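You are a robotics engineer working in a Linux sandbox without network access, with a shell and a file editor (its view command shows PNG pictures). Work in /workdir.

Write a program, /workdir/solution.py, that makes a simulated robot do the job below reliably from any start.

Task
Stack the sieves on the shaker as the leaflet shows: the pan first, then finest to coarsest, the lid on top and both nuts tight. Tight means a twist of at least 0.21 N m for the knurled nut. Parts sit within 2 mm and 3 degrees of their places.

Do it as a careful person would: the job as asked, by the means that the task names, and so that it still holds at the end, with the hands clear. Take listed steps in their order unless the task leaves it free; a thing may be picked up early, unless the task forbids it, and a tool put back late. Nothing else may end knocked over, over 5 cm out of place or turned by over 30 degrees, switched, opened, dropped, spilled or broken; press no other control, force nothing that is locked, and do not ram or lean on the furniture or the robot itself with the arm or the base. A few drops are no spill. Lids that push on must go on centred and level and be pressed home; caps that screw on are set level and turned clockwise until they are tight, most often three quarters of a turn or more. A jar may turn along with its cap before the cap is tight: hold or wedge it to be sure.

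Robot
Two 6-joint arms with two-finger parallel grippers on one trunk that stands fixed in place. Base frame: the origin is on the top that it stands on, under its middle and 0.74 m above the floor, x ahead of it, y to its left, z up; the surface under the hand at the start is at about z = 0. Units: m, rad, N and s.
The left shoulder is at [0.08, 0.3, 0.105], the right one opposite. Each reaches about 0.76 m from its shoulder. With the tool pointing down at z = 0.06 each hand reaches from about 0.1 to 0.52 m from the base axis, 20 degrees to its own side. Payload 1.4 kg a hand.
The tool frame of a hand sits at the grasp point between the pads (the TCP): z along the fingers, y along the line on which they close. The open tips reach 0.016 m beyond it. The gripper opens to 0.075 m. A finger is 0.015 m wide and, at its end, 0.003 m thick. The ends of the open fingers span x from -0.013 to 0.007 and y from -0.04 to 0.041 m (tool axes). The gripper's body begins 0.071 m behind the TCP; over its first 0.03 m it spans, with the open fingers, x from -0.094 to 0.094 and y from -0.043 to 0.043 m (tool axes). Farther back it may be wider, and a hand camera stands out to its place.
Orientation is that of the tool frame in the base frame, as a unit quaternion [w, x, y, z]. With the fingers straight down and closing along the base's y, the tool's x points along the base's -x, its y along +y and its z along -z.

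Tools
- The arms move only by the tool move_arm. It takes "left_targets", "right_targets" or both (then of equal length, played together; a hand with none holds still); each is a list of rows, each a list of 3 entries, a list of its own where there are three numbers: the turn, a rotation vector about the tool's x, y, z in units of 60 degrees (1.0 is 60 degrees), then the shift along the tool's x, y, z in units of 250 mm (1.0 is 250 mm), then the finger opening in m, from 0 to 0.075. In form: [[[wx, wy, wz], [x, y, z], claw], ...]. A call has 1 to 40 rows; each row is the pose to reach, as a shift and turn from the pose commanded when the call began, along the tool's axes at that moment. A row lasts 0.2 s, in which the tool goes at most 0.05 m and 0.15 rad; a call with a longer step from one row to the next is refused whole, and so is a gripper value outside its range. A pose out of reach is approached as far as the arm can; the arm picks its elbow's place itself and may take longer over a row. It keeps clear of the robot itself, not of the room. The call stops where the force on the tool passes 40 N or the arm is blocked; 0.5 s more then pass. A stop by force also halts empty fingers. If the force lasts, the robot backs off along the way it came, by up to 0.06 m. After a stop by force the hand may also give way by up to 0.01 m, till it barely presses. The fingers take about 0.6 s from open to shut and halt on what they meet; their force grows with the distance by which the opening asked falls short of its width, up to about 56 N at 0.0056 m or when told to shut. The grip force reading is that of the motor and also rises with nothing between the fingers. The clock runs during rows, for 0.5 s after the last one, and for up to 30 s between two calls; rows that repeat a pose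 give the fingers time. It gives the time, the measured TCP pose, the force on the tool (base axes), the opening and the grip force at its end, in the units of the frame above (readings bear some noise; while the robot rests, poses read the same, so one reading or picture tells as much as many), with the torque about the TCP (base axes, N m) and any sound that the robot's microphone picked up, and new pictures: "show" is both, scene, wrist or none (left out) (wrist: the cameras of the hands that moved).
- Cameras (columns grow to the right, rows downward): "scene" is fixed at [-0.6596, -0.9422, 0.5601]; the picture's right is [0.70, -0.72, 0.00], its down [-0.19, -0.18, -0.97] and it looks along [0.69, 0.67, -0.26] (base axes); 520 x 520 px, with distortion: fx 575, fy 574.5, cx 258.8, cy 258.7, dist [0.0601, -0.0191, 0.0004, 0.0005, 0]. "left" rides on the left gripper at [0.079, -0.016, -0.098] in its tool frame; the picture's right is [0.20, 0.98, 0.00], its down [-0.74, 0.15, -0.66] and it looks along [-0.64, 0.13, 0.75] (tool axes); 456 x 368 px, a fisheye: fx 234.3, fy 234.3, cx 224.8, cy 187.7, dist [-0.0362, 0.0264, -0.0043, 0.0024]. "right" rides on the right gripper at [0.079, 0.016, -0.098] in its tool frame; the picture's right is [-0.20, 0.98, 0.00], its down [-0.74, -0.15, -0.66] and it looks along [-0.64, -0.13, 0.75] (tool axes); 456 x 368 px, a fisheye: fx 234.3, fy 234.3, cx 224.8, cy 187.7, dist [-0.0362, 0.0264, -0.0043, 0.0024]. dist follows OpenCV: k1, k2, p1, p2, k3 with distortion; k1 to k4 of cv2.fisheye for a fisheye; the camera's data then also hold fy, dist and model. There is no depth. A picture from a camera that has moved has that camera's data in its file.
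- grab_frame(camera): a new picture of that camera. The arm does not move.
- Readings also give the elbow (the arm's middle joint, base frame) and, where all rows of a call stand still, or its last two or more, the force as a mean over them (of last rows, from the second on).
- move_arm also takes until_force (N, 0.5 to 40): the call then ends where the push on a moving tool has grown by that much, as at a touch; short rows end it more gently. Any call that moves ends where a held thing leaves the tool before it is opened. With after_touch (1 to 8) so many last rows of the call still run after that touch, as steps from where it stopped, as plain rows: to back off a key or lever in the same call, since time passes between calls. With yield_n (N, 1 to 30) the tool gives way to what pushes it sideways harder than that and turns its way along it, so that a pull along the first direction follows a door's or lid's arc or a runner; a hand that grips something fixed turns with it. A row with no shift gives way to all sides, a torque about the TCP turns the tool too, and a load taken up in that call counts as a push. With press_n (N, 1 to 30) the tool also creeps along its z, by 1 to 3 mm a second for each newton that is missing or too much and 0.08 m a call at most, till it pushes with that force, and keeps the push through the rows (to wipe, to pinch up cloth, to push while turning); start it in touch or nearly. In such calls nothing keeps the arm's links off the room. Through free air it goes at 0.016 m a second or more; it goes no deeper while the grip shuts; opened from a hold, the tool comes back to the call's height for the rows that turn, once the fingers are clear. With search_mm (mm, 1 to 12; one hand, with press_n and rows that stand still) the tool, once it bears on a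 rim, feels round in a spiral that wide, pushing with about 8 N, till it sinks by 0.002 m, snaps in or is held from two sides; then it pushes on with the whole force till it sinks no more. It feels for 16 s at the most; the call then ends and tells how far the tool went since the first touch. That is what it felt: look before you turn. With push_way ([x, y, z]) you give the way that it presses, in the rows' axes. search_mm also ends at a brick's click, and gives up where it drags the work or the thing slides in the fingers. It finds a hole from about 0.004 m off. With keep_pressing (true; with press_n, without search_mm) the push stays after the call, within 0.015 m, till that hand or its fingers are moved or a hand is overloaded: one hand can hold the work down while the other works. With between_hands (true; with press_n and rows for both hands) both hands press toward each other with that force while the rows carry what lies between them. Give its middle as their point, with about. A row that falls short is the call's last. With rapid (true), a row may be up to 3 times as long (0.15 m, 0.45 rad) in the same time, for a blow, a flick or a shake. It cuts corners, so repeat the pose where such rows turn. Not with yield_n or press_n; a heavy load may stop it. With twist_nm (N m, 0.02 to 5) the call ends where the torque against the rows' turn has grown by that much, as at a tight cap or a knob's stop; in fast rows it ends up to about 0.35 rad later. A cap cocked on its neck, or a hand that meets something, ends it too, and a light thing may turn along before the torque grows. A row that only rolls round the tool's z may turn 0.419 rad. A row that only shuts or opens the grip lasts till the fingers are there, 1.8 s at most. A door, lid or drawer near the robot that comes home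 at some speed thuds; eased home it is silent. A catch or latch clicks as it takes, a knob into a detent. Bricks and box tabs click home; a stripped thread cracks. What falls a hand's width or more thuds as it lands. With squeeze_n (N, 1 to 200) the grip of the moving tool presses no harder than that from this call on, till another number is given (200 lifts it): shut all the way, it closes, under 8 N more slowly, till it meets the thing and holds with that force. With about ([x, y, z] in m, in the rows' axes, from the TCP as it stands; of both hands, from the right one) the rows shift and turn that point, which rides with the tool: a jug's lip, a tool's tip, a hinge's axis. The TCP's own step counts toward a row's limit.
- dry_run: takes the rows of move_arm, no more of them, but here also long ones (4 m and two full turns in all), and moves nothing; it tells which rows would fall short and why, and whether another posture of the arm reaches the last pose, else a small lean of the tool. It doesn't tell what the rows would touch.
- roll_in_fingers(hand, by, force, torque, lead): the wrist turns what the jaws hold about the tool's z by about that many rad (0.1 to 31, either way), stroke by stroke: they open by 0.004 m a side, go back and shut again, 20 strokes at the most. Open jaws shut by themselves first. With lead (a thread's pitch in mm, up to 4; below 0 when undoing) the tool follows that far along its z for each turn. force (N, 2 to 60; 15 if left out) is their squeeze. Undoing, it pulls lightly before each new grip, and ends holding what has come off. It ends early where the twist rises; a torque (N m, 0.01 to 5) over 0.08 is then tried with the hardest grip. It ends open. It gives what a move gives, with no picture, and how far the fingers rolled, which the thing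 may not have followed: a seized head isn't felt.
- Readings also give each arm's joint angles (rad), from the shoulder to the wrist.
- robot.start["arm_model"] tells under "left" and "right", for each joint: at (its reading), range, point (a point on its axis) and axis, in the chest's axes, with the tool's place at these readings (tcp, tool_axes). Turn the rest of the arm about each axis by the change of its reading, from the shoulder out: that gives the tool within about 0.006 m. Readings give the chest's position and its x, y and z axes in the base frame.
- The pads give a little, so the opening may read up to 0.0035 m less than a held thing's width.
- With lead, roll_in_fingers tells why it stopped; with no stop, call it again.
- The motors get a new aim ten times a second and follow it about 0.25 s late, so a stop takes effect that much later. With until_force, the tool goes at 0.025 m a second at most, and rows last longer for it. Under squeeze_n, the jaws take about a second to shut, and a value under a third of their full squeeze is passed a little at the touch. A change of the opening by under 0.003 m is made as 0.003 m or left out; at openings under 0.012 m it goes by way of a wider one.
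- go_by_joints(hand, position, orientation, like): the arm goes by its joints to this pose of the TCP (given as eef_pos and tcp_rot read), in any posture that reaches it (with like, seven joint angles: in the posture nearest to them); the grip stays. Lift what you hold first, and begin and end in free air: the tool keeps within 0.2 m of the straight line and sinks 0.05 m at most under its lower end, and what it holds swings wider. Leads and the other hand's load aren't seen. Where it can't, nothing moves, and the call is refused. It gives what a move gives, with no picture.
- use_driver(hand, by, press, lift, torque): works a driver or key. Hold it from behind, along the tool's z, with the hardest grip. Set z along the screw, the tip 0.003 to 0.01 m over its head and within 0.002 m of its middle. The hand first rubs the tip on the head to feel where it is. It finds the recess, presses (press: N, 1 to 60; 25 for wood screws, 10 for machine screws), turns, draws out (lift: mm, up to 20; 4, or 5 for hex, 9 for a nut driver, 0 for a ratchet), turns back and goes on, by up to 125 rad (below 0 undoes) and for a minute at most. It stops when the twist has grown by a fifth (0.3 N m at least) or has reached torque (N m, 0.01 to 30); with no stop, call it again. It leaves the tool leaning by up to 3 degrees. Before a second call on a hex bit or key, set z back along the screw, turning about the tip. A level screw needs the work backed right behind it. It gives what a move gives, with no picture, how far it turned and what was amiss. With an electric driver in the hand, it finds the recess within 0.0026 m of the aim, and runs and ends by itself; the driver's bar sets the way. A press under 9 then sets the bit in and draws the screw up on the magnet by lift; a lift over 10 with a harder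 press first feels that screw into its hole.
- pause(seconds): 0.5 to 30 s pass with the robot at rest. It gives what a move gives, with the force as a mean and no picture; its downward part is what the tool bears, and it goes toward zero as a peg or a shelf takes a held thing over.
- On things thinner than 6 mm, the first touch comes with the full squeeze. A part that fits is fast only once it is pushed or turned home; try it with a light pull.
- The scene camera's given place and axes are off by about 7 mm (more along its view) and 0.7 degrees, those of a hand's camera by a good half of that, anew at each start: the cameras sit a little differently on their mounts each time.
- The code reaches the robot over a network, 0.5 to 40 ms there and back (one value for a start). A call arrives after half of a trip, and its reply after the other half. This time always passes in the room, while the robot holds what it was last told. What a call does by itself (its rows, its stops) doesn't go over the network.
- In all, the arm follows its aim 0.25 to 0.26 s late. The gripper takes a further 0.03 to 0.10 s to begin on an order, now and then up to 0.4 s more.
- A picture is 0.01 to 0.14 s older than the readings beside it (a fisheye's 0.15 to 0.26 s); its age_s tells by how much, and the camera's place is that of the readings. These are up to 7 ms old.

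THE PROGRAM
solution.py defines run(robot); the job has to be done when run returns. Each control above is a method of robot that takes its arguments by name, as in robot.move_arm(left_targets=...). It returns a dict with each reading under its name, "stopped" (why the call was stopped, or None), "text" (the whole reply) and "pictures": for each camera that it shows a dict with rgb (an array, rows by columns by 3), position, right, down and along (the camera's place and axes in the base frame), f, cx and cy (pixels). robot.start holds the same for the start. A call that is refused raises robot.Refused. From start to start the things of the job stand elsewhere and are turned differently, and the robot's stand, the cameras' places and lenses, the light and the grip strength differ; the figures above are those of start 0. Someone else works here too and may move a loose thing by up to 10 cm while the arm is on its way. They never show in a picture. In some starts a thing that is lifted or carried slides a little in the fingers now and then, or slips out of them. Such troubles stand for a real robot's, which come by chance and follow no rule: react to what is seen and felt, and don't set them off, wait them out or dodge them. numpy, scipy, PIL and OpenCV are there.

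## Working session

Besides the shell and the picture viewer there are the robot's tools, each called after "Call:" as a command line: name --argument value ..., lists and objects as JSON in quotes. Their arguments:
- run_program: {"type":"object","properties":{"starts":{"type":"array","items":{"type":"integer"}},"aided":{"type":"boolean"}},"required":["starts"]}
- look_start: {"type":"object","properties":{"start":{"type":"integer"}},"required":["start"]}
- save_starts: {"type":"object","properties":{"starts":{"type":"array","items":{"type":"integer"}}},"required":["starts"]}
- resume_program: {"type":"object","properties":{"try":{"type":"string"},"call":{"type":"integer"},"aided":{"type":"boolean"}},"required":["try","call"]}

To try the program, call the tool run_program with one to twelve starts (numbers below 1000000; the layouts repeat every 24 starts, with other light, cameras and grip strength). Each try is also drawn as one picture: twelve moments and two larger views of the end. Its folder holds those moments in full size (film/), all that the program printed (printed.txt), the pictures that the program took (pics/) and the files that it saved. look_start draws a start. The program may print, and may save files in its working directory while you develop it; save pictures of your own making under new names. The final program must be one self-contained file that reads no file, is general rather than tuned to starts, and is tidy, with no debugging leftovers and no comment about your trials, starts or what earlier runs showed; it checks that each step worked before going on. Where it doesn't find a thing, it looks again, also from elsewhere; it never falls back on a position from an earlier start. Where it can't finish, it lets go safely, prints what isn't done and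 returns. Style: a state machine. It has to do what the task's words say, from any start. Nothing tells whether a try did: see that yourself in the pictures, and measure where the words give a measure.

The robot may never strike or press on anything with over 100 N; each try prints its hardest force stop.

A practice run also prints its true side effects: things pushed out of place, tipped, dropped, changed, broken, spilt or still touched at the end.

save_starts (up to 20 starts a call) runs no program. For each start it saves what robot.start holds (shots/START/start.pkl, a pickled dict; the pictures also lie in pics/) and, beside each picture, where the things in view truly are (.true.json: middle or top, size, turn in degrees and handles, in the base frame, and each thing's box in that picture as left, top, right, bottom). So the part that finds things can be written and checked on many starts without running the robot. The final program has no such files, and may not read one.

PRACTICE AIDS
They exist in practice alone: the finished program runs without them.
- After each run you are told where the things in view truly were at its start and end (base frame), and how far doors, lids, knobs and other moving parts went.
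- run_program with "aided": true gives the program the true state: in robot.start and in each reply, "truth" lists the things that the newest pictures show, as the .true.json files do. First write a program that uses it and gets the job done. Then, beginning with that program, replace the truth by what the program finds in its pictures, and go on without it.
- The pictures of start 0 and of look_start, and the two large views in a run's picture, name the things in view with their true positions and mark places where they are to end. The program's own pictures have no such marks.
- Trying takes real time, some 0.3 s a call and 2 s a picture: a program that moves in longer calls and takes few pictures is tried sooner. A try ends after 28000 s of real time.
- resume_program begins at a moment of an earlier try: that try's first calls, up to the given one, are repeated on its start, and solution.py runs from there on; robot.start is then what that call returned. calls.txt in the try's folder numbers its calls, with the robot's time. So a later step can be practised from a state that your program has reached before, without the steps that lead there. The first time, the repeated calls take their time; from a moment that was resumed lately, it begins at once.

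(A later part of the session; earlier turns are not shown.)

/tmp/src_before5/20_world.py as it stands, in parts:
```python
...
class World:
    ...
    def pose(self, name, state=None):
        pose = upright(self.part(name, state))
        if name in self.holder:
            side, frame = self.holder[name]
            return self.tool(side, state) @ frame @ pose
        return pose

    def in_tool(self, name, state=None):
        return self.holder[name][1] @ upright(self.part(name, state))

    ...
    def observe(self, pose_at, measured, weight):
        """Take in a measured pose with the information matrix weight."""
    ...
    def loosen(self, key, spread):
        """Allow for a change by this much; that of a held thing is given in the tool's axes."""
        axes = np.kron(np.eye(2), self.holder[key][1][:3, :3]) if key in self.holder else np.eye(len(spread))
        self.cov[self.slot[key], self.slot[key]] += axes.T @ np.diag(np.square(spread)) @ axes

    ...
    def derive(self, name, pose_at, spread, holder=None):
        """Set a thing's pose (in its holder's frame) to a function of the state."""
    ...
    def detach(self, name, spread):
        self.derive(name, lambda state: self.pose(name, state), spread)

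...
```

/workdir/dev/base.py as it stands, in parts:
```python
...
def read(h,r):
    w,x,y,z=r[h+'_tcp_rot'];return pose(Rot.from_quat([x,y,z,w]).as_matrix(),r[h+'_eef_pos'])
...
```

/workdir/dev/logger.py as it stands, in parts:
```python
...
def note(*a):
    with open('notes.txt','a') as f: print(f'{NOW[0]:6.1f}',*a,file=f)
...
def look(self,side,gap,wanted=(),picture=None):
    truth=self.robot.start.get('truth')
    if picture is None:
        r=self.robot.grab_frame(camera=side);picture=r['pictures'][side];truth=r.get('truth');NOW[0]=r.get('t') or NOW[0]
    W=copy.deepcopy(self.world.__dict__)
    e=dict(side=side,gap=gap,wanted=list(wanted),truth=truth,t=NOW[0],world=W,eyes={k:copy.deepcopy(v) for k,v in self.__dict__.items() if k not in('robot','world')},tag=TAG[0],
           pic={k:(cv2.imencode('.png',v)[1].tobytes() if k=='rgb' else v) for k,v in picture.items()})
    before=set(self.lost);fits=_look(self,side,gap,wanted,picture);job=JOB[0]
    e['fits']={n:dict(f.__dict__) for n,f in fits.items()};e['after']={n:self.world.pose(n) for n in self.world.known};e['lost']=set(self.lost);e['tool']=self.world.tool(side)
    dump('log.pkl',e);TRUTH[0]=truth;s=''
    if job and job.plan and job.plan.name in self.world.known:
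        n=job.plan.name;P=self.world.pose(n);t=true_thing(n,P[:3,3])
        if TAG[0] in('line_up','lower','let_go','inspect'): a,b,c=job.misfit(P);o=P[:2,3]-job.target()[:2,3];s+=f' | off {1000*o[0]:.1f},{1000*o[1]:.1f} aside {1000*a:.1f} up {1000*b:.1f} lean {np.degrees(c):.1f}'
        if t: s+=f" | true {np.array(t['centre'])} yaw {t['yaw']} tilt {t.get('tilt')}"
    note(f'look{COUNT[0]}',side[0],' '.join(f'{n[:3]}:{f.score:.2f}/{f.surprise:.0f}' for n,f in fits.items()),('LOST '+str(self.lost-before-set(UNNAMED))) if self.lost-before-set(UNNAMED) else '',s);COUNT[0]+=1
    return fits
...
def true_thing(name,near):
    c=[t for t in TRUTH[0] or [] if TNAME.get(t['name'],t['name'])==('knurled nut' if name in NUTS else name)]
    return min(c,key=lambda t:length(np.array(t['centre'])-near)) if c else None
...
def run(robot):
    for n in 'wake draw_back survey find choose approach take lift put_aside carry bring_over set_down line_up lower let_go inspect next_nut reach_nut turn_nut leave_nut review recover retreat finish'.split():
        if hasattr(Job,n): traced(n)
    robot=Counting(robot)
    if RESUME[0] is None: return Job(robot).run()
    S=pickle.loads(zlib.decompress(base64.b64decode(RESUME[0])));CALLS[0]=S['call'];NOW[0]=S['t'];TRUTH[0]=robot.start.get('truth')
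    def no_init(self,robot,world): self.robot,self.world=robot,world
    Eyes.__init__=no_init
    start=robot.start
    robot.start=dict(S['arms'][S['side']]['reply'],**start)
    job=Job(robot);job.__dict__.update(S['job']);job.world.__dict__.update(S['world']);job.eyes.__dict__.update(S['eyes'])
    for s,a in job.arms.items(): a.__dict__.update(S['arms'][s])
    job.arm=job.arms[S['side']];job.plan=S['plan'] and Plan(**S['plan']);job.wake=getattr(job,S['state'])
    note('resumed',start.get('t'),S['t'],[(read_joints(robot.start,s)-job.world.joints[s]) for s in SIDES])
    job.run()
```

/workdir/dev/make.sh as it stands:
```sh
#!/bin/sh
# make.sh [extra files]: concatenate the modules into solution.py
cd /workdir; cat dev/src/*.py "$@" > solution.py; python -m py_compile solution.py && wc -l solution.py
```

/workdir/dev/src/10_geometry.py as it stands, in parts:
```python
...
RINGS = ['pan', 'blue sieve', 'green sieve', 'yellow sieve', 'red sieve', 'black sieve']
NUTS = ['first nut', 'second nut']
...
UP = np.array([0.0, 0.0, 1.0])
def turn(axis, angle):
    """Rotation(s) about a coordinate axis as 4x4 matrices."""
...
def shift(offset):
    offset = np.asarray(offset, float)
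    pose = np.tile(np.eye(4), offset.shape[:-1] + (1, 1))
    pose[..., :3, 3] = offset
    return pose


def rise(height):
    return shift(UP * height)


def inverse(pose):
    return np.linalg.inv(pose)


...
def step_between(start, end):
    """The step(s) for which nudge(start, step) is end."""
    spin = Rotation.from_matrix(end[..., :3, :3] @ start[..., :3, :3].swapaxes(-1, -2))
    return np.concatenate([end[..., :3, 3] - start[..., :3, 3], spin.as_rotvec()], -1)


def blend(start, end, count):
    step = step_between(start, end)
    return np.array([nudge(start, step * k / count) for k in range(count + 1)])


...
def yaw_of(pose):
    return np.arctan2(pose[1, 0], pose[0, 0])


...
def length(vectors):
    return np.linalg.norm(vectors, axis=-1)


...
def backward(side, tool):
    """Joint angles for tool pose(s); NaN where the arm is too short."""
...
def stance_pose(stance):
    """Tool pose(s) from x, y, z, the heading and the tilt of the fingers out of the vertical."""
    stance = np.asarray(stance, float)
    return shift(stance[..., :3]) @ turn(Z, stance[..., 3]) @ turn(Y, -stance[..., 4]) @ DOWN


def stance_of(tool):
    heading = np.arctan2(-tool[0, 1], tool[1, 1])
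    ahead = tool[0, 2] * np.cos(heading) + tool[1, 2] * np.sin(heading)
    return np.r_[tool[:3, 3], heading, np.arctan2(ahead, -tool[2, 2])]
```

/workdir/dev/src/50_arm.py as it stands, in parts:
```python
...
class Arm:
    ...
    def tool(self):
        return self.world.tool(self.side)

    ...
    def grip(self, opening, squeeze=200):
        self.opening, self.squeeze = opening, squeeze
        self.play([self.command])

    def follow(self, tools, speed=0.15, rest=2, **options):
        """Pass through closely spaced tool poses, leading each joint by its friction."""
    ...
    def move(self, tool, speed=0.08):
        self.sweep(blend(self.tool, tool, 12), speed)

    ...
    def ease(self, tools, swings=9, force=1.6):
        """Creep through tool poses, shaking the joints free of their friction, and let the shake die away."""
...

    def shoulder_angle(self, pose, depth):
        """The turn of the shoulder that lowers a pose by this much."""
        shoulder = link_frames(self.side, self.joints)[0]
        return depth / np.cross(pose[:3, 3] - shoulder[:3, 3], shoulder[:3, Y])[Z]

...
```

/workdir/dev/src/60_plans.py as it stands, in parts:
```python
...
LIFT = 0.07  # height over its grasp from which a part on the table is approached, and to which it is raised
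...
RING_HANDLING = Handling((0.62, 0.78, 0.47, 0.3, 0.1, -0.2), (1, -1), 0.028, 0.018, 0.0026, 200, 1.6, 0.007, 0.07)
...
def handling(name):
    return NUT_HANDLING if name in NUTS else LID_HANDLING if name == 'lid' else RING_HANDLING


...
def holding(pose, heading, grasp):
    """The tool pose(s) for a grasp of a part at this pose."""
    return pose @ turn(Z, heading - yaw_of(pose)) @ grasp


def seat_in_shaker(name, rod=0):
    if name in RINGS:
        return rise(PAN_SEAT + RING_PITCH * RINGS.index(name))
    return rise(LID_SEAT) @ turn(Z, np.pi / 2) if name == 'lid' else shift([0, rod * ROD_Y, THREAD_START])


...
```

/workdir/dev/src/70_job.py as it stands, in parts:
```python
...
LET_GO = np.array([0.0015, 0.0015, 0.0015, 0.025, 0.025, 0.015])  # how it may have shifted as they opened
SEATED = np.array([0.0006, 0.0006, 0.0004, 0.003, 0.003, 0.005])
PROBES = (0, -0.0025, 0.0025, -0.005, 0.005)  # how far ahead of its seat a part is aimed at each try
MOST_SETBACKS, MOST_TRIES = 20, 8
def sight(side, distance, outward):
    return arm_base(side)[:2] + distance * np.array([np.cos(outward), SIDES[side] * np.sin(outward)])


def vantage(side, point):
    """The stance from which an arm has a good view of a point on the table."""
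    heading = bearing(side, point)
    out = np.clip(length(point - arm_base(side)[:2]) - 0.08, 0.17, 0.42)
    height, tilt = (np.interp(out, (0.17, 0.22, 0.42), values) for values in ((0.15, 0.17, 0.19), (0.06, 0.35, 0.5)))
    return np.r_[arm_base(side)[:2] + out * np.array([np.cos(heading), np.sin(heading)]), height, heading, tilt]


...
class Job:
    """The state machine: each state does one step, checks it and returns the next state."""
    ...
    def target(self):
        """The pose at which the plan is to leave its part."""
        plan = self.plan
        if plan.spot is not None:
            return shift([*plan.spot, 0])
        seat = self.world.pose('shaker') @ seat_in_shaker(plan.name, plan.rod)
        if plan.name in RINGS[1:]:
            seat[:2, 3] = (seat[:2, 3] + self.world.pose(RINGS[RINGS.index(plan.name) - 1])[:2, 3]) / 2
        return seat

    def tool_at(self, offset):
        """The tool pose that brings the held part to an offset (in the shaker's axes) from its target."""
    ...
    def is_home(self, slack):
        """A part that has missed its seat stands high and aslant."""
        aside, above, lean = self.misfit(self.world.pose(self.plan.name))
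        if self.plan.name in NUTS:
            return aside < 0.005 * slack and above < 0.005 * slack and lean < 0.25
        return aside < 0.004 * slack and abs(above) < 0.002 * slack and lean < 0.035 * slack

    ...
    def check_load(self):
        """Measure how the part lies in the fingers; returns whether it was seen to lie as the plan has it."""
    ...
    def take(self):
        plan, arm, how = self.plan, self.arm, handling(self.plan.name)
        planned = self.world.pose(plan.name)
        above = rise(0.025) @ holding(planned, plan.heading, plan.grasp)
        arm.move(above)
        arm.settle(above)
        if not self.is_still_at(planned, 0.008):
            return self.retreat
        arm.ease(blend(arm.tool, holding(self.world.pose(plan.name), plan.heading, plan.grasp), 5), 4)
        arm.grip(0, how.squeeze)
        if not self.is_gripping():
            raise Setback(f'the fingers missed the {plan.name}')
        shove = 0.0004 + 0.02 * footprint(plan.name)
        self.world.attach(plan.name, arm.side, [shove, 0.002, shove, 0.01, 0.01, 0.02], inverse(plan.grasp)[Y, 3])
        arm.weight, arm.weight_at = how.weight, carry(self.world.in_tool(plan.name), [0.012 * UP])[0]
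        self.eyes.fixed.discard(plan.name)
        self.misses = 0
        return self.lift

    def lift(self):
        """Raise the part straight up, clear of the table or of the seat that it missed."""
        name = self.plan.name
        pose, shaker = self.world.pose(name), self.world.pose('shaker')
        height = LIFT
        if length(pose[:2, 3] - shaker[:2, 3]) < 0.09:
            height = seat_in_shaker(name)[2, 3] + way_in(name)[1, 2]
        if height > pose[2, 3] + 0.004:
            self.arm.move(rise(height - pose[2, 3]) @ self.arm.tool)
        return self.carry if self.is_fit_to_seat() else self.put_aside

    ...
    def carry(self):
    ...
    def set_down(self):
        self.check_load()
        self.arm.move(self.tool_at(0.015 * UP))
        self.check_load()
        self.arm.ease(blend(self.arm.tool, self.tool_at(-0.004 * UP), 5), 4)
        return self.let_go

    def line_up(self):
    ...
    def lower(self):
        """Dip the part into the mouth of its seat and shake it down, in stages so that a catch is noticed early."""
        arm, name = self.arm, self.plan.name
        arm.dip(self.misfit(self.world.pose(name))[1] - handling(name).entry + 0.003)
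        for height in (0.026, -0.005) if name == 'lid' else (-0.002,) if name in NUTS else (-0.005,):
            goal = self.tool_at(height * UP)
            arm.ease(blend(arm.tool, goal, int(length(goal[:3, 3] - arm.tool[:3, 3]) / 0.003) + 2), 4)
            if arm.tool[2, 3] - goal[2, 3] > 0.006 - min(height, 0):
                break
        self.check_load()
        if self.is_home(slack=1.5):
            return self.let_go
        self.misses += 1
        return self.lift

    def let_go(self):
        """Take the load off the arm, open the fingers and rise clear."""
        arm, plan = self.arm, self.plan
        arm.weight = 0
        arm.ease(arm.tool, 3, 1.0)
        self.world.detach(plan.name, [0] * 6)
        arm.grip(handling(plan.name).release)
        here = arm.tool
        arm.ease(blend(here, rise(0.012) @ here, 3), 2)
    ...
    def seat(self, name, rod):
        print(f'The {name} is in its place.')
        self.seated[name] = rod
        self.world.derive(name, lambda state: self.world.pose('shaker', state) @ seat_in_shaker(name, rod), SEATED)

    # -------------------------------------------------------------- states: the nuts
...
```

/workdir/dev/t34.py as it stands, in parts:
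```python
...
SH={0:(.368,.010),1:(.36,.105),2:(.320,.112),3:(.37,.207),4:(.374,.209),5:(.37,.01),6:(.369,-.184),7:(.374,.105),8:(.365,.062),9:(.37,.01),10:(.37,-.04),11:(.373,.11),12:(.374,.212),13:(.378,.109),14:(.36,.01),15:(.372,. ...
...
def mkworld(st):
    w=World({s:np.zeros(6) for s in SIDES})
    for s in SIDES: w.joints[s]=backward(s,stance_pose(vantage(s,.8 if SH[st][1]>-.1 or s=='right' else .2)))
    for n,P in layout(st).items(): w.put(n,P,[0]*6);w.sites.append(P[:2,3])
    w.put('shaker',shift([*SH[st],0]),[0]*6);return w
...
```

```bash
cd /workdir; python - <<'E'
p='/workdir/dev/src/70_job.py';s=open(p).read()
def rep(a,b):
    global s
    assert s.count(a)==1,a
    s=s.replace(a,b)
rep("""SEATED = np.array([0.0006, 0.0006, 0.0004, 0.003, 0.003, 0.005])
""","""SEATED = np.array([0.001, 0.001, 0.0004, 0.003, 0.003, 1])  # how much play it has in its seat
""")
rep("""        if plan.spot is not None:
            return shift([*plan.spot, 0])
        seat = self.world.pose('shaker') @ seat_in_shaker(plan.name, plan.rod)
        if plan.name in RINGS[1:]:
            seat[:2, 3] = (seat[:2, 3] + self.world.pose(RINGS[RINGS.index(plan.name) - 1])[:2, 3]) / 2
        return seat
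""","""        if plan.spot is not None:
            return shift([*plan.spot, 0])
        return self.world.pose('shaker') @ seat_in_shaker(plan.name, plan.rod)
""")
rep("""        self.arm.ease(blend(self.arm.tool, self.tool_at(-0.004 * UP), 5), 4)
        return self.let_go
""","""        self.arm.ease(blend(self.arm.tool, self.tool_at(0 * UP), 5), 2)
        self.arm.unload(self.tool_at(0 * UP))
        return self.let_go
""")
rep("""        for height in (0.026, -0.005) if name == 'lid' else (-0.002,) if name in NUTS else (-0.005,):
            goal = self.tool_at(height * UP)
            arm.ease(blend(arm.tool, goal, int(length(goal[:3, 3] - arm.tool[:3, 3]) / 0.003) + 2), 4)
            if arm.tool[2, 3] - goal[2, 3] > 0.006 - min(height, 0):
                break
        self.check_load()
        if self.is_home(slack=1.5):
            return self.let_go
        self.misses += 1
        return self.lift

    def let_go(self):
        \"\"\"Take the load off the arm, open the fingers and rise clear.\"\"\"
        arm, plan = self.arm, self.plan
        arm.weight = 0
        arm.ease(arm.tool, 3, 1.0)
        self.world.detach(plan.name, [0] * 6)
        arm.grip(handling(plan.name).release)
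""","""        for height in (0.024, 0) if name == 'lid' else (0,):
            goal = self.tool_at(height * UP)
            arm.ease(blend(arm.tool, goal, int(length(goal[:3, 3] - arm.tool[:3, 3]) / 0.003) + 2), 2)
            if arm.tool[2, 3] - goal[2, 3] > 0.009:
                break
        arm.unload(goal)
        self.check_load()
        if self.is_home(slack=1.5):
            return self.centre if name in RINGS else self.let_go
        self.misses += 1
        return self.lift

    def centre(self):
        \"\"\"A ring has some play in its seat, so shift it until it is on the shaker's axis.\"\"\"
        arm, name, aim = self.arm, self.plan.name, np.zeros(3)
        for _ in range(3):
            off = (self.world.pose(name) - self.target())[:2, 3]
            if length(off) < 0.0008:
                break
            aim[:2] -= off
            arm.weight = RING_HANDLING.weight
            arm.ease(shift(aim) @ self.tool_at(0.001 * UP), 4, 1.3)
            arm.unload(shift(aim) @ self.tool_at(0 * UP))
            self.check_load()
        return self.let_go

    def let_go(self):
        \"\"\"Open the fingers and rise clear.\"\"\"
        arm, plan = self.arm, self.plan
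        self.world.detach(plan.name, [0] * 6)
        arm.grip(handling(plan.name).release)
        arm.weight = 0
""")
rep("""        arm.weight, arm.weight_at = how.weight, carry(self.world.in_tool(plan.name), [0.012 * UP])[0]
""","""        arm.weight_at = carry(self.world.in_tool(plan.name), [0.012 * UP])[0]
""")
rep("""        height = LIFT
        if length(pose""","""        self.arm.weight = handling(name).weight
        height = LIFT
        if length(pose""")
rep("""        self.world.derive(name, lambda state: self.world.pose('shaker', state) @ seat_in_shaker(name, rod), SEATED)
""","""
        def in_seat(state):
            return inverse(self.world.pose('shaker', state) @ seat_in_shaker(name, rod)) @ self.world.pose(name, state)

        self.world.observe(in_seat, turn(Z, yaw_of(in_seat(None))), np.diag(SEATED ** -2))
""")
open(p,'w').write(s)
p='/workdir/dev/src/50_arm.py';s=open(p).read()
rep("""    def shoulder_angle(self""","""    def unload(self, tool):
        \"\"\"Stay at a pose, and let what is under the held part take over its weight and a little more.\"\"\"
        self.weight = -0.5
        self.ease(tool, 4, 1.3)

    def shoulder_angle(self""")
open(p,'w').write(s)
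p='/workdir/dev/logger.py';s=open(p).read()
rep("line_up lower let_go inspect next_nut","line_up lower centre let_go inspect next_nut")
rep("('line_up','lower','let_go','inspect')","('line_up','lower','centre','let_go','inspect')")
open(p,'w').write(s)
p='/workdir/dev/t34.py';s=open(p).read()
rep("backward(s,stance_pose(vantage(s,.8 if SH[st][1]>-.1 or s=='right' else .2)))","backward(s,stance_pose(vantage(s,sight(s,.2,.8 if SH[st][1]>-.1 or s=='right' else .2))))")
open(p,'w').write(s)
E
export OMP_NUM_THREADS=1 OPENBLAS_NUM_THREADS=1; (python dev/t34.py 0 1 2 3 4 5 6 7 8 9 10 11 > /tmp/p1.txt 2>&1 &  python dev/t34.py 12 13 14 15 16 17 18 19 20 21 22 23 > /tmp/p2.txt 2>&1; wait); cat /tmp/p1.txt /tmp/p2.txt
```

```text
0: pan:R0.6/1.0 blu:L0.6/0.8 gre:R0.6/0.8 yel:L0.6/0.8 red:L0.6/0.8 bla:L0.6/0.8 lid:R0.8/1.0 fir:R0.7/0.7 sec:L0.7/0.7 2s
1: pan:L0.6/1.0 blu:R0.8/0.8 gre:R0.6/0.8 yel:L0.6/0.8 red:L0.6/0.8 bla:L0.6/0.8 lid:R0.7/1.0>[ 0.42 -0.16] lid:L0.8/1.0 fir:L0.7/0.7 sec:L0.7/0.7 2s
2: pan:R0.6/1.0 blu:L0.6/0.8 gre:L0.6/0.8 yel:L0.6/0.8 red:L0.6/0.8 bla:L0.6/0.8 lid:L0.8/1.0 fir:L0.7/0.7 sec:L0.7/0.7 2s
3: pan:L0.6/1.0 blu:L0.6/0.8 gre:L0.6/0.8 yel:L0.6/0.8 red:L0.6/0.8 bla:L0.6/0.8 lid:R0.7/1.0>[ 0.42 -0.04] lid:L0.8/1.0 fir:L0.7/0.7 sec:L0.7/0.7 2s
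4: pan:L0.6/1.0 blu:L0.6/0.8 gre:L0.6/0.8 yel:L0.6/0.8 red:L0.6/0.8 bla:L0.6/0.8 lid:L0.8/1.0 fir:L-0.2/0.5>[0.22 0.16] fir:L0.7/0.7 sec:L0.7/0.7 5s
5: pan:R0.6/1.0 blu:L0.6/0.8 gre:L0.6/0.8 yel:R0.8/0.8>[0.22 0.12] yel:R0.6/0.8 red:L0.6/0.8 bla:L0.6/0.8 lid:R0.8/1.0 fir:L0.7/0.7 sec:R0.7/0.7 13s
6: pan:R0.6/1.0 blu:R0.6/0.8 gre:R0.6/0.8 yel:R0.8/0.7 red:R0.6/0.8 bla:R0.6/0.8 lid:R0.8/1.0 fir:R0.7/0.7 sec:R0.7/0.7 2s
7: pan:R0.6/1.0 blu:L0.6/0.8 gre:R0.6/0.8 yel:L0.6/0.8 red:L0.6/0.8 bla:L0.6/0.8 lid:R0.7/1.0>[ 0.42 -0.12] lid:L0.7/1.0 fir:L0.7/0.7 sec:L0.7/0.7 2s
8: pan:R0.6/0.9 blu:L0.6/0.8 gre:L0.6/0.8 yel:L0.6/0.8 red:L0.6/0.8 bla:L0.6/0.8 lid:R0.8/0.8 fir:R0.7/0.7 sec:L0.7/0.7 2s
9: pan:R0.6/1.0 blu:R0.6/0.8 gre:L0.6/0.8 yel:L0.6/0.8 red:L0.6/0.8 bla:L0.6/0.8 lid:R0.8/1.0 fir:L0.7/0.7 2s
10: pan:R0.6/1.0 blu:L0.6/0.8 gre:R0.6/0.8 yel:L0.6/0.8 red:L0.6/0.8 bla:L0.6/0.8 lid:R0.8/1.0 fir:R0.7/0.7 sec:L0.7/0.7 2s
11: pan:R0.6/1.0 blu:L0.6/0.8 gre:L0.6/0.8 yel:L0.6/0.8 red:L0.6/0.8 bla:L0.6/0.8 lid:R0.7/1.0>[ 0.42 -0.12] lid:L0.7/1.0 fir:R0.6/0.7>[0.18 0.04] fir:L0.7/0.7 sec:L0.7/0.7 5s
12: pan:R0.8/0.9 blu:L0.6/0.8 gre:L0.6/0.8 yel:L0.6/0.8 red:L0.6/0.8 bla:L0.6/0.8 lid:L0.8/1.0 fir:L0.7/0.7 sec:R0.6/0.7>[0.26 0.12] sec:L0.7/0.7 7s
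13: pan:R0.6/1.0 blu:L0.6/0.8 gre:L0.6/0.8 yel:L0.6/0.8 red:L0.6/0.8 bla:L0.6/0.8 lid:R0.7/1.0>[ 0.42 -0.16] lid:L0.8/1.0 fir:R0.7/0.7>[0.22 0.16] fir:L0.7/0.7 sec:L0.7/0.7 8s
14: pan:R0.6/1.0 blu:L0.6/0.8 gre:L0.6/0.8 yel:L0.6/0.8 red:L0.6/0.8 bla:L0.6/0.8 lid:R0.8/1.0 fir:R0.7/0.7 sec:L0.7/0.7 3s
15: pan:L0.6/1.0 blu:L0.6/0.8 gre:L0.6/0.8 yel:L0.6/0.8 red:L0.6/0.8 bla:L0.6/0.8 lid:L0.8/1.0 fir:L0.7/0.7 2s
16: pan:R0.6/1.0 blu:R0.6/0.8 gre:L0.6/0.8 yel:L0.6/0.8 red:L0.8/0.8 bla:L0.8/0.8 lid:R0.7/1.0 fir:R0.7/0.7 sec:R0.7/0.7 3s
17: pan:L0.6/1.0 blu:L0.6/0.8 gre:L0.6/0.8 yel:L0.6/0.8 red:L0.6/0.8 bla:L0.6/0.8 lid:L0.8/1.0 fir:L0.6/0.6 sec:L0.7/0.7 3s
18: pan:R0.6/1.0 blu:R0.6/0.8 gre:R0.6/0.8 yel:L0.6/0.8 red:L0.6/0.8 bla:L0.6/0.8 lid:R0.8/1.0 fir:L0.7/0.7 sec:R0.7/0.7 3s
19: pan:R0.6/1.0 blu:R0.6/0.8 gre:R0.6/0.8 yel:L0.6/0.8 red:L0.6/0.8 bla:L0.6/0.8 lid:R0.8/0.8 fir:L0.7/0.7 sec:R0.7/0.7 3s
20: pan:R0.6/1.0 blu:L0.8/0.7 gre:L0.6/0.8 yel:L0.6/0.8 red:L0.6/0.8 bla:L0.6/0.8 lid:R0.7/1.0>[ 0.42 -0.12] lid:L0.7/1.0 fir:L0.7/0.7 sec:L0.7/0.7 3s
21: pan:R0.6/1.0 blu:L0.6/0.8 gre:R0.6/0.8 yel:L0.6/0.8 red:R0.6/0.8 bla:L0.8/0.8 lid:R0.8/1.0 fir:L0.6/0.7>[0.38 0.08] fir:R0.7/0.7 sec:R0.7/0.7 8s
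22: pan:R0.6/1.0 blu:L0.6/0.8 gre:L0.6/0.8 yel:L0.6/0.8 red:L0.6/0.8 bla:L0.6/0.8 lid:L0.8/0.7 fir:L0.7/0.7 sec:R0.6/0.7>[ 0.38 -0.08] sec:L0.7/0.7 5s
23: pan:R0.6/1.0 blu:R0.6/0.8 gre:L0.6/0.8 yel:L0.6/0.8 red:L0.6/0.8 bla:L0.6/0.8 lid:R0.8/1.0 fir:R0.7/0.7 sec:L0.7/0.7 2s
```

```bash
cd /workdir; cat > dev/x21.py <<'E'
def turn_nut(self):
    plan,arm=self.plan,self.arm;TAG[0]='turn';over=0
    axis=self.world.pose(plan.name);total=0;sq=10;z0=axis[2,3]
    for k in range(44):
        axis[2,3]=max(z0-total/(2*np.pi)*.00125,z0-.0075)
        tools=holding(axis,np.linspace(plan.heading,plan.place_heading,15),plan.grasp)
        arm.grip(0,sq);h0=stance_of(arm.tool)[3];g=arm.gap;e0=step_between(tools[0],arm.tool)[:3]*1000
        st=arm.follow(tools);h1=stance_of(arm.tool)[3];total+=h0-h1;r=arm.reply;t=true_thing(plan.name,axis[:3,3]);e1=step_between(tools[-1],arm.tool)[:3]*1000
        lid=true_thing('lid',axis[:3,3])
        note(k,sq,f'gap {g} {arm.gap} gf',r[arm.side+'_grasp_force'],f'turned {np.degrees(h0-h1):.1f} lag {np.degrees(h1-plan.place_heading):.1f}',e0.round(1),e1.round(1),r[arm.side+'_ft_torque'],r[arm.side+'_wrist_force'],st,t and (t['centre'][2],t['yaw']),lid and (lid['centre'],lid['tilt']))
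        arm.grip(.045)
        if t and t['centre'][2]<.2352:
            over+=1;sq=[10,10,10,10,10,10,15,20,25,30,40][min(over,10)]
            if over>8+2*len(self.tight): break
        arm.follow(tools[::-1])
        if k%8==0: self.world.loosen(plan.name,[0,0,.002,0,0,0]);self.look();note('est z',self.world.pose(plan.name)[2,3],axis[2,3])
    arm.move(rise(.04)@arm.tool);self.world.loosen(plan.name,[0,0,.002,0,0,0]);self.look();note('est z',self.world.pose(plan.name)[2,3]);self.tight.add(plan.name)
    return self.next_nut
Job.turn_nut=turn_nut
MOST_SETBACKS=8
E
./dev/make.sh dev/logger.py dev/x21.py
```

```text
2020 solution.py
```

Call:
run_program --starts '[0,1,15,16,12,21]' --aided true

```text
start 0: the program ran to its end; ended at 1534 s after 673 calls; force stops 0; side effects: none; picture: runs/021_start0/film.png
truly, at the start (base frame, m): sieve pan middle [0.405, -0.407, 0.017], turned 177.0 degrees; blue sieve middle [0.236, 0.183, 0.017], turned -61.0 degrees; green sieve middle [0.299, -0.246, 0.017], turned -84.0 degrees; yellow sieve middle [0.392, 0.381, 0.017], turned -91.0 degrees; red sieve middle [0.248, 0.393, 0.017], turned -2.0 degrees; black sieve middle [0.432, 0.231, 0.017], turned -131.0 degrees; clamp lid middle [0.486, -0.186, 0.019], turned 100.0 degrees; knurled nut middle [0.3, -0.147, 0.008], turned -75.0 degrees; knurled nut middle [0.25, 0.032, 0.008], turned -48.0 degrees; leaflet middle [0.67, 0.312, 0.133], turned -90.0 degrees
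truly, at the end (base frame, m): sieve pan middle [0.368, 0.01, 0.064], turned -159.0 degrees; blue sieve middle [0.369, 0.01, 0.09], turned -139.0 degrees; green sieve middle [0.369, 0.01, 0.116], turned 14.0 degrees; yellow sieve middle [0.369, 0.01, 0.142], turned -180.0 degrees; red sieve middle [0.369, 0.009, 0.168], turned -159.0 degrees; black sieve middle [0.368, 0.01, 0.194], turned 133.0 degrees; clamp lid middle [0.368, 0.01, 0.224], turned 90.0 degrees; knurled nut middle [0.368, -0.06, 0.234], turned -130.0 degrees
The pan is in its place.
The blue sieve is in its place.
The green sieve is in its place.
The yellow sieve is in its place.
Setback in carry: stopped in row 10 (left hand): the held thing left the tool; the commanded pose is now the measured one.
Setback in carry: stopped in row 7 (left hand): the held thing left the tool; the commanded pose is now the measured one.
The red sieve is in its place.
Setback in lift: stopped in row 7 (left hand): the held thing left the tool; the commanded pose is now the measured one.
The black sieve is in its place.
The lid is in its place.
The first nut is in its place.
The second nut is in its place.
The sieves are stacked, and the lid is clamped.

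start 1: the program ran to its end; ended at 1497 s after 649 calls; force stops 0; side effects: none; picture: runs/021_start1/film.png
truly, at the start (base frame, m): sieve pan middle [0.277, -0.16, 0.017], turned 97.0 degrees; blue sieve middle [0.207, 0.26, 0.017], turned -32.0 degrees; green sieve middle [0.122, 0.091, 0.017], turned 18.0 degrees; yellow sieve middle [0.392, 0.524, 0.017], turned 145.0 degrees; red sieve middle [0.177, 0.436, 0.017], turned -62.0 degrees; black sieve middle [0.378, 0.327, 0.017], turned -45.0 degrees; clamp lid middle [0.5, -0.142, 0.019], turned -25.0 degrees; knurled nut middle [0.194, -0.037, 0.008], turned -60.0 degrees; knurled nut middle [0.333, -0.051, 0.008], turned -33.0 degrees; leaflet middle [0.67, 0.419, 0.133], turned -91.0 degrees
truly, at the end (base frame, m): sieve pan middle [0.368, 0.11, 0.064], turned 154.0 degrees; blue sieve middle [0.369, 0.11, 0.09], turned -108.0 degrees; green sieve middle [0.369, 0.11, 0.116], turned -89.0 degrees; yellow sieve middle [0.368, 0.11, 0.142], turned 66.0 degrees; red sieve middle [0.368, 0.11, 0.168], turned 145.0 degrees; black sieve middle [0.368, 0.11, 0.194], turned -43.0 degrees; clamp lid middle [0.367, 0.11, 0.227], turned -90.0 degrees; knurled nut middle [0.368, 0.04, 0.242], turned 40.0 degrees; knurled nut middle [0.368, 0.18, 0.234], turned 64.0 degrees
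The pan is in its place.
The blue sieve is in its place.
The green sieve is in its place.
The yellow sieve is in its place.
The red sieve is in its place.
The black sieve is in its place.
The lid is in its place.
The second nut is in its place.
The first nut is in its place.
The sieves are stacked, and the lid is clamped.

start 15: the program ran to its end; ended at 839 s after 369 calls; force stops 0; side effects: none; picture: runs/021_start15/film.png
truly, at the start (base frame, m): sieve pan middle [0.237, -0.051, 0.017], turned 95.0 degrees; blue sieve middle [0.131, 0.462, 0.017], turned 83.0 degrees; green sieve middle [0.294, 0.113, 0.017], turned 5.0 degrees; yellow sieve middle [0.411, 0.534, 0.017], turned 11.0 degrees; red sieve middle [0.176, 0.621, 0.017], turned -120.0 degrees; black sieve middle [0.529, 0.354, 0.017], turned 180.0 degrees; clamp lid middle [0.459, 0.08, 0.019], turned -101.0 degrees; knurled nut middle [0.21, 0.203, 0.008], turned -179.0 degrees
truly, at the end (base frame, m): sieve pan middle [0.368, 0.31, 0.064], turned -178.0 degrees; blue sieve middle [0.368, 0.31, 0.09], turned -79.0 degrees; green sieve middle [0.368, 0.31, 0.116], turned 38.0 degrees; yellow sieve middle [0.368, 0.31, 0.142], turned 18.0 degrees; red sieve middle [0.369, 0.31, 0.168], turned -123.0 degrees; black sieve middle [0.369, 0.31, 0.194], turned -106.0 degrees; clamp lid middle [0.369, 0.311, 0.224], turned -90.0 degrees; knurled nut middle [0.258, 0.157, 0.008], turned -22.0 degrees; knurled nut middle [0.368, 0.38, 0.242], turned 161.0 degrees
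Setback in line_up: the pan could not be lined up.
Setback in line_up: the pan could not be lined up.
Setback in line_up: stopped in row 3 (left hand): the arm was blocked; the commanded pose is now the measured one.
The pan is in its place.
The blue sieve is in its place.
The green sieve is in its place.
The yellow sieve is in its place.
Setback in carry: stopped in row 6 (left hand): the held thing left the tool; the commanded pose is now the measured one.
The red sieve is in its place.
The black sieve is in its place.
The lid is in its place.
The first nut is in its place.
Setback in carry: stopped in row 6 (left hand): the arm was blocked (forearm on something outside); the commanded pose is now the measured one.
Setback in carry: stopped in row 4 (left hand): the arm was blocked; the commanded pose is now the measured one.
Setback in carry: stopped in row 5 (left hand): the arm was blocked (forearm on something outside); the commanded pose is now the measured one.
Setback in carry: stopped in row 5 (left hand): the arm was blocked; the commanded pose is now the measured one.
Not done: the second nut is not in its place; the first nut is not tight; the second nut is not tight.

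start 16: the program ran to its end; ended at 1497 s after 638 calls; force stops 0; side effects: none; picture: runs/021_start16/film.png
truly, at the start (base frame, m): sieve pan middle [0.23, -0.358, 0.017], turned -20.0 degrees; blue sieve middle [0.204, 0.103, 0.017], turned 134.0 degrees; green sieve middle [0.163, -0.161, 0.017], turned -102.0 degrees; yellow sieve middle [0.449, 0.26, 0.017], turned -19.0 degrees; red sieve middle [0.268, 0.285, 0.017], turned -14.0 degrees; black sieve middle [0.481, 0.081, 0.017], turned -14.0 degrees; clamp lid middle [0.495, -0.376, 0.019], turned 139.0 degrees; knurled nut middle [0.493, -0.1, 0.008], turned -122.0 degrees; knurled nut middle [0.339, -0.237, 0.008], turned -119.0 degrees; leaflet middle [0.667, 0.24, 0.133], turned -90.0 degrees
truly, at the end (base frame, m): sieve pan middle [0.368, -0.09, 0.064], turned 120.0 degrees; blue sieve middle [0.368, -0.09, 0.09], turned 79.0 degrees; green sieve middle [0.368, -0.09, 0.116], turned -41.0 degrees; yellow sieve middle [0.368, -0.09, 0.142], turned -109.0 degrees; red sieve middle [0.368, -0.09, 0.168], turned -112.0 degrees; black sieve middle [0.368, -0.09, 0.194], turned -9.0 degrees; clamp lid middle [0.367, -0.089, 0.226], turned -90.0 degrees; knurled nut middle [0.368, -0.02, 0.234], turned 0.0 degrees; knurled nut middle [0.368, -0.16, 0.239], turned 40.0 degrees
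The pan is in its place.
The blue sieve is in its place.
The green sieve is in its place.
The yellow sieve is in its place.
The red sieve is in its place.
The black sieve is in its place.
The lid is in its place.
The first nut is in its place.
The second nut is in its place.
The sieves are stacked, and the lid is clamped.

start 12: the program ran to its end; ended at 1430 s after 622 calls; force stops 0; side effects: none; picture: runs/021_start12/film.png
truly, at the start (base frame, m): sieve pan middle [0.353, -0.238, 0.017], turned -180.0 degrees; blue sieve middle [0.208, 0.447, 0.017], turned -44.0 degrees; green sieve middle [0.307, 0.014, 0.017], turned 152.0 degrees; yellow sieve middle [0.417, 0.597, 0.017], turned 112.0 degrees; red sieve middle [0.165, 0.609, 0.017], turned -123.0 degrees; black sieve middle [0.374, 0.422, 0.017], turned 73.0 degrees; clamp lid middle [0.494, -0.102, 0.019], turned 8.0 degrees; knurled nut middle [0.227, 0.281, 0.008], turned 108.0 degrees; knurled nut middle [0.141, 0.166, 0.008], turned 111.0 degrees
truly, at the end (base frame, m): sieve pan middle [0.368, 0.21, 0.064], turned -178.0 degrees; blue sieve middle [0.368, 0.21, 0.09], turned -178.0 degrees; green sieve middle [0.368, 0.209, 0.116], turned 153.0 degrees; yellow sieve middle [0.368, 0.21, 0.142], turned 53.0 degrees; red sieve middle [0.368, 0.21, 0.168], turned 64.0 degrees; black sieve middle [0.368, 0.21, 0.194], turned 31.0 degrees; clamp lid middle [0.367, 0.21, 0.224], turned 90.0 degrees; knurled nut middle [0.368, 0.28, 0.234], turned 42.0 degrees; knurled nut middle [0.368, 0.14, 0.234], turned -30.0 degrees
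The pan is in its place.
The blue sieve is in its place.
The green sieve is in its place.
The yellow sieve is in its place.
The red sieve is in its place.
The black sieve is in its place.
The lid is in its place.
The first nut is in its place.
The second nut is in its place.
The sieves are stacked, and the lid is clamped.

start 21: the program ran to its end; ended at 1497 s after 663 calls; force stops 0; side effects: none; picture: runs/021_start21/film.png
truly, at the start (base frame, m): sieve pan middle [0.165, -0.464, 0.017], turned 70.0 degrees; blue sieve middle [0.157, -0.065, 0.017], turned -162.0 degrees; green sieve middle [0.298, -0.297, 0.017], turned 167.0 degrees; yellow sieve middle [0.39, 0.352, 0.017], turned -54.0 degrees; red sieve middle [0.295, 0.146, 0.017], turned 176.0 degrees; black sieve middle [0.451, 0.074, 0.017], turned 81.0 degrees; clamp lid middle [0.529, -0.267, 0.019], turned -157.0 degrees; knurled nut middle [0.512, -0.03, 0.008], turned -45.0 degrees; knurled nut middle [0.227, -0.2, 0.008], turned -108.0 degrees; leaflet middle [0.631, 0.255, 0.133], turned -88.0 degrees
truly, at the end (base frame, m): sieve pan middle [0.369, -0.09, 0.064], turned -137.0 degrees; blue sieve middle [0.368, -0.09, 0.09], turned -89.0 degrees; green sieve middle [0.369, -0.09, 0.116], turned -114.0 degrees; yellow sieve middle [0.369, -0.09, 0.142], turned 178.0 degrees; red sieve middle [0.368, -0.09, 0.168], turned 176.0 degrees; black sieve middle [0.368, -0.09, 0.194], turned 97.0 degrees; clamp lid middle [0.368, -0.091, 0.224], turned -90.0 degrees; knurled nut middle [0.368, -0.02, 0.234], turned -33.0 degrees; knurled nut middle [0.368, -0.16, 0.234], turned 126.0 degrees
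The pan is in its place.
The blue sieve is in its place.
The green sieve is in its place.
The yellow sieve is in its place.
The red sieve is in its place.
The black sieve is in its place.
The lid is in its place.
The first nut is in its place.
The second nut is in its place.
The sieves are stacked, and the lid is clamped.
```

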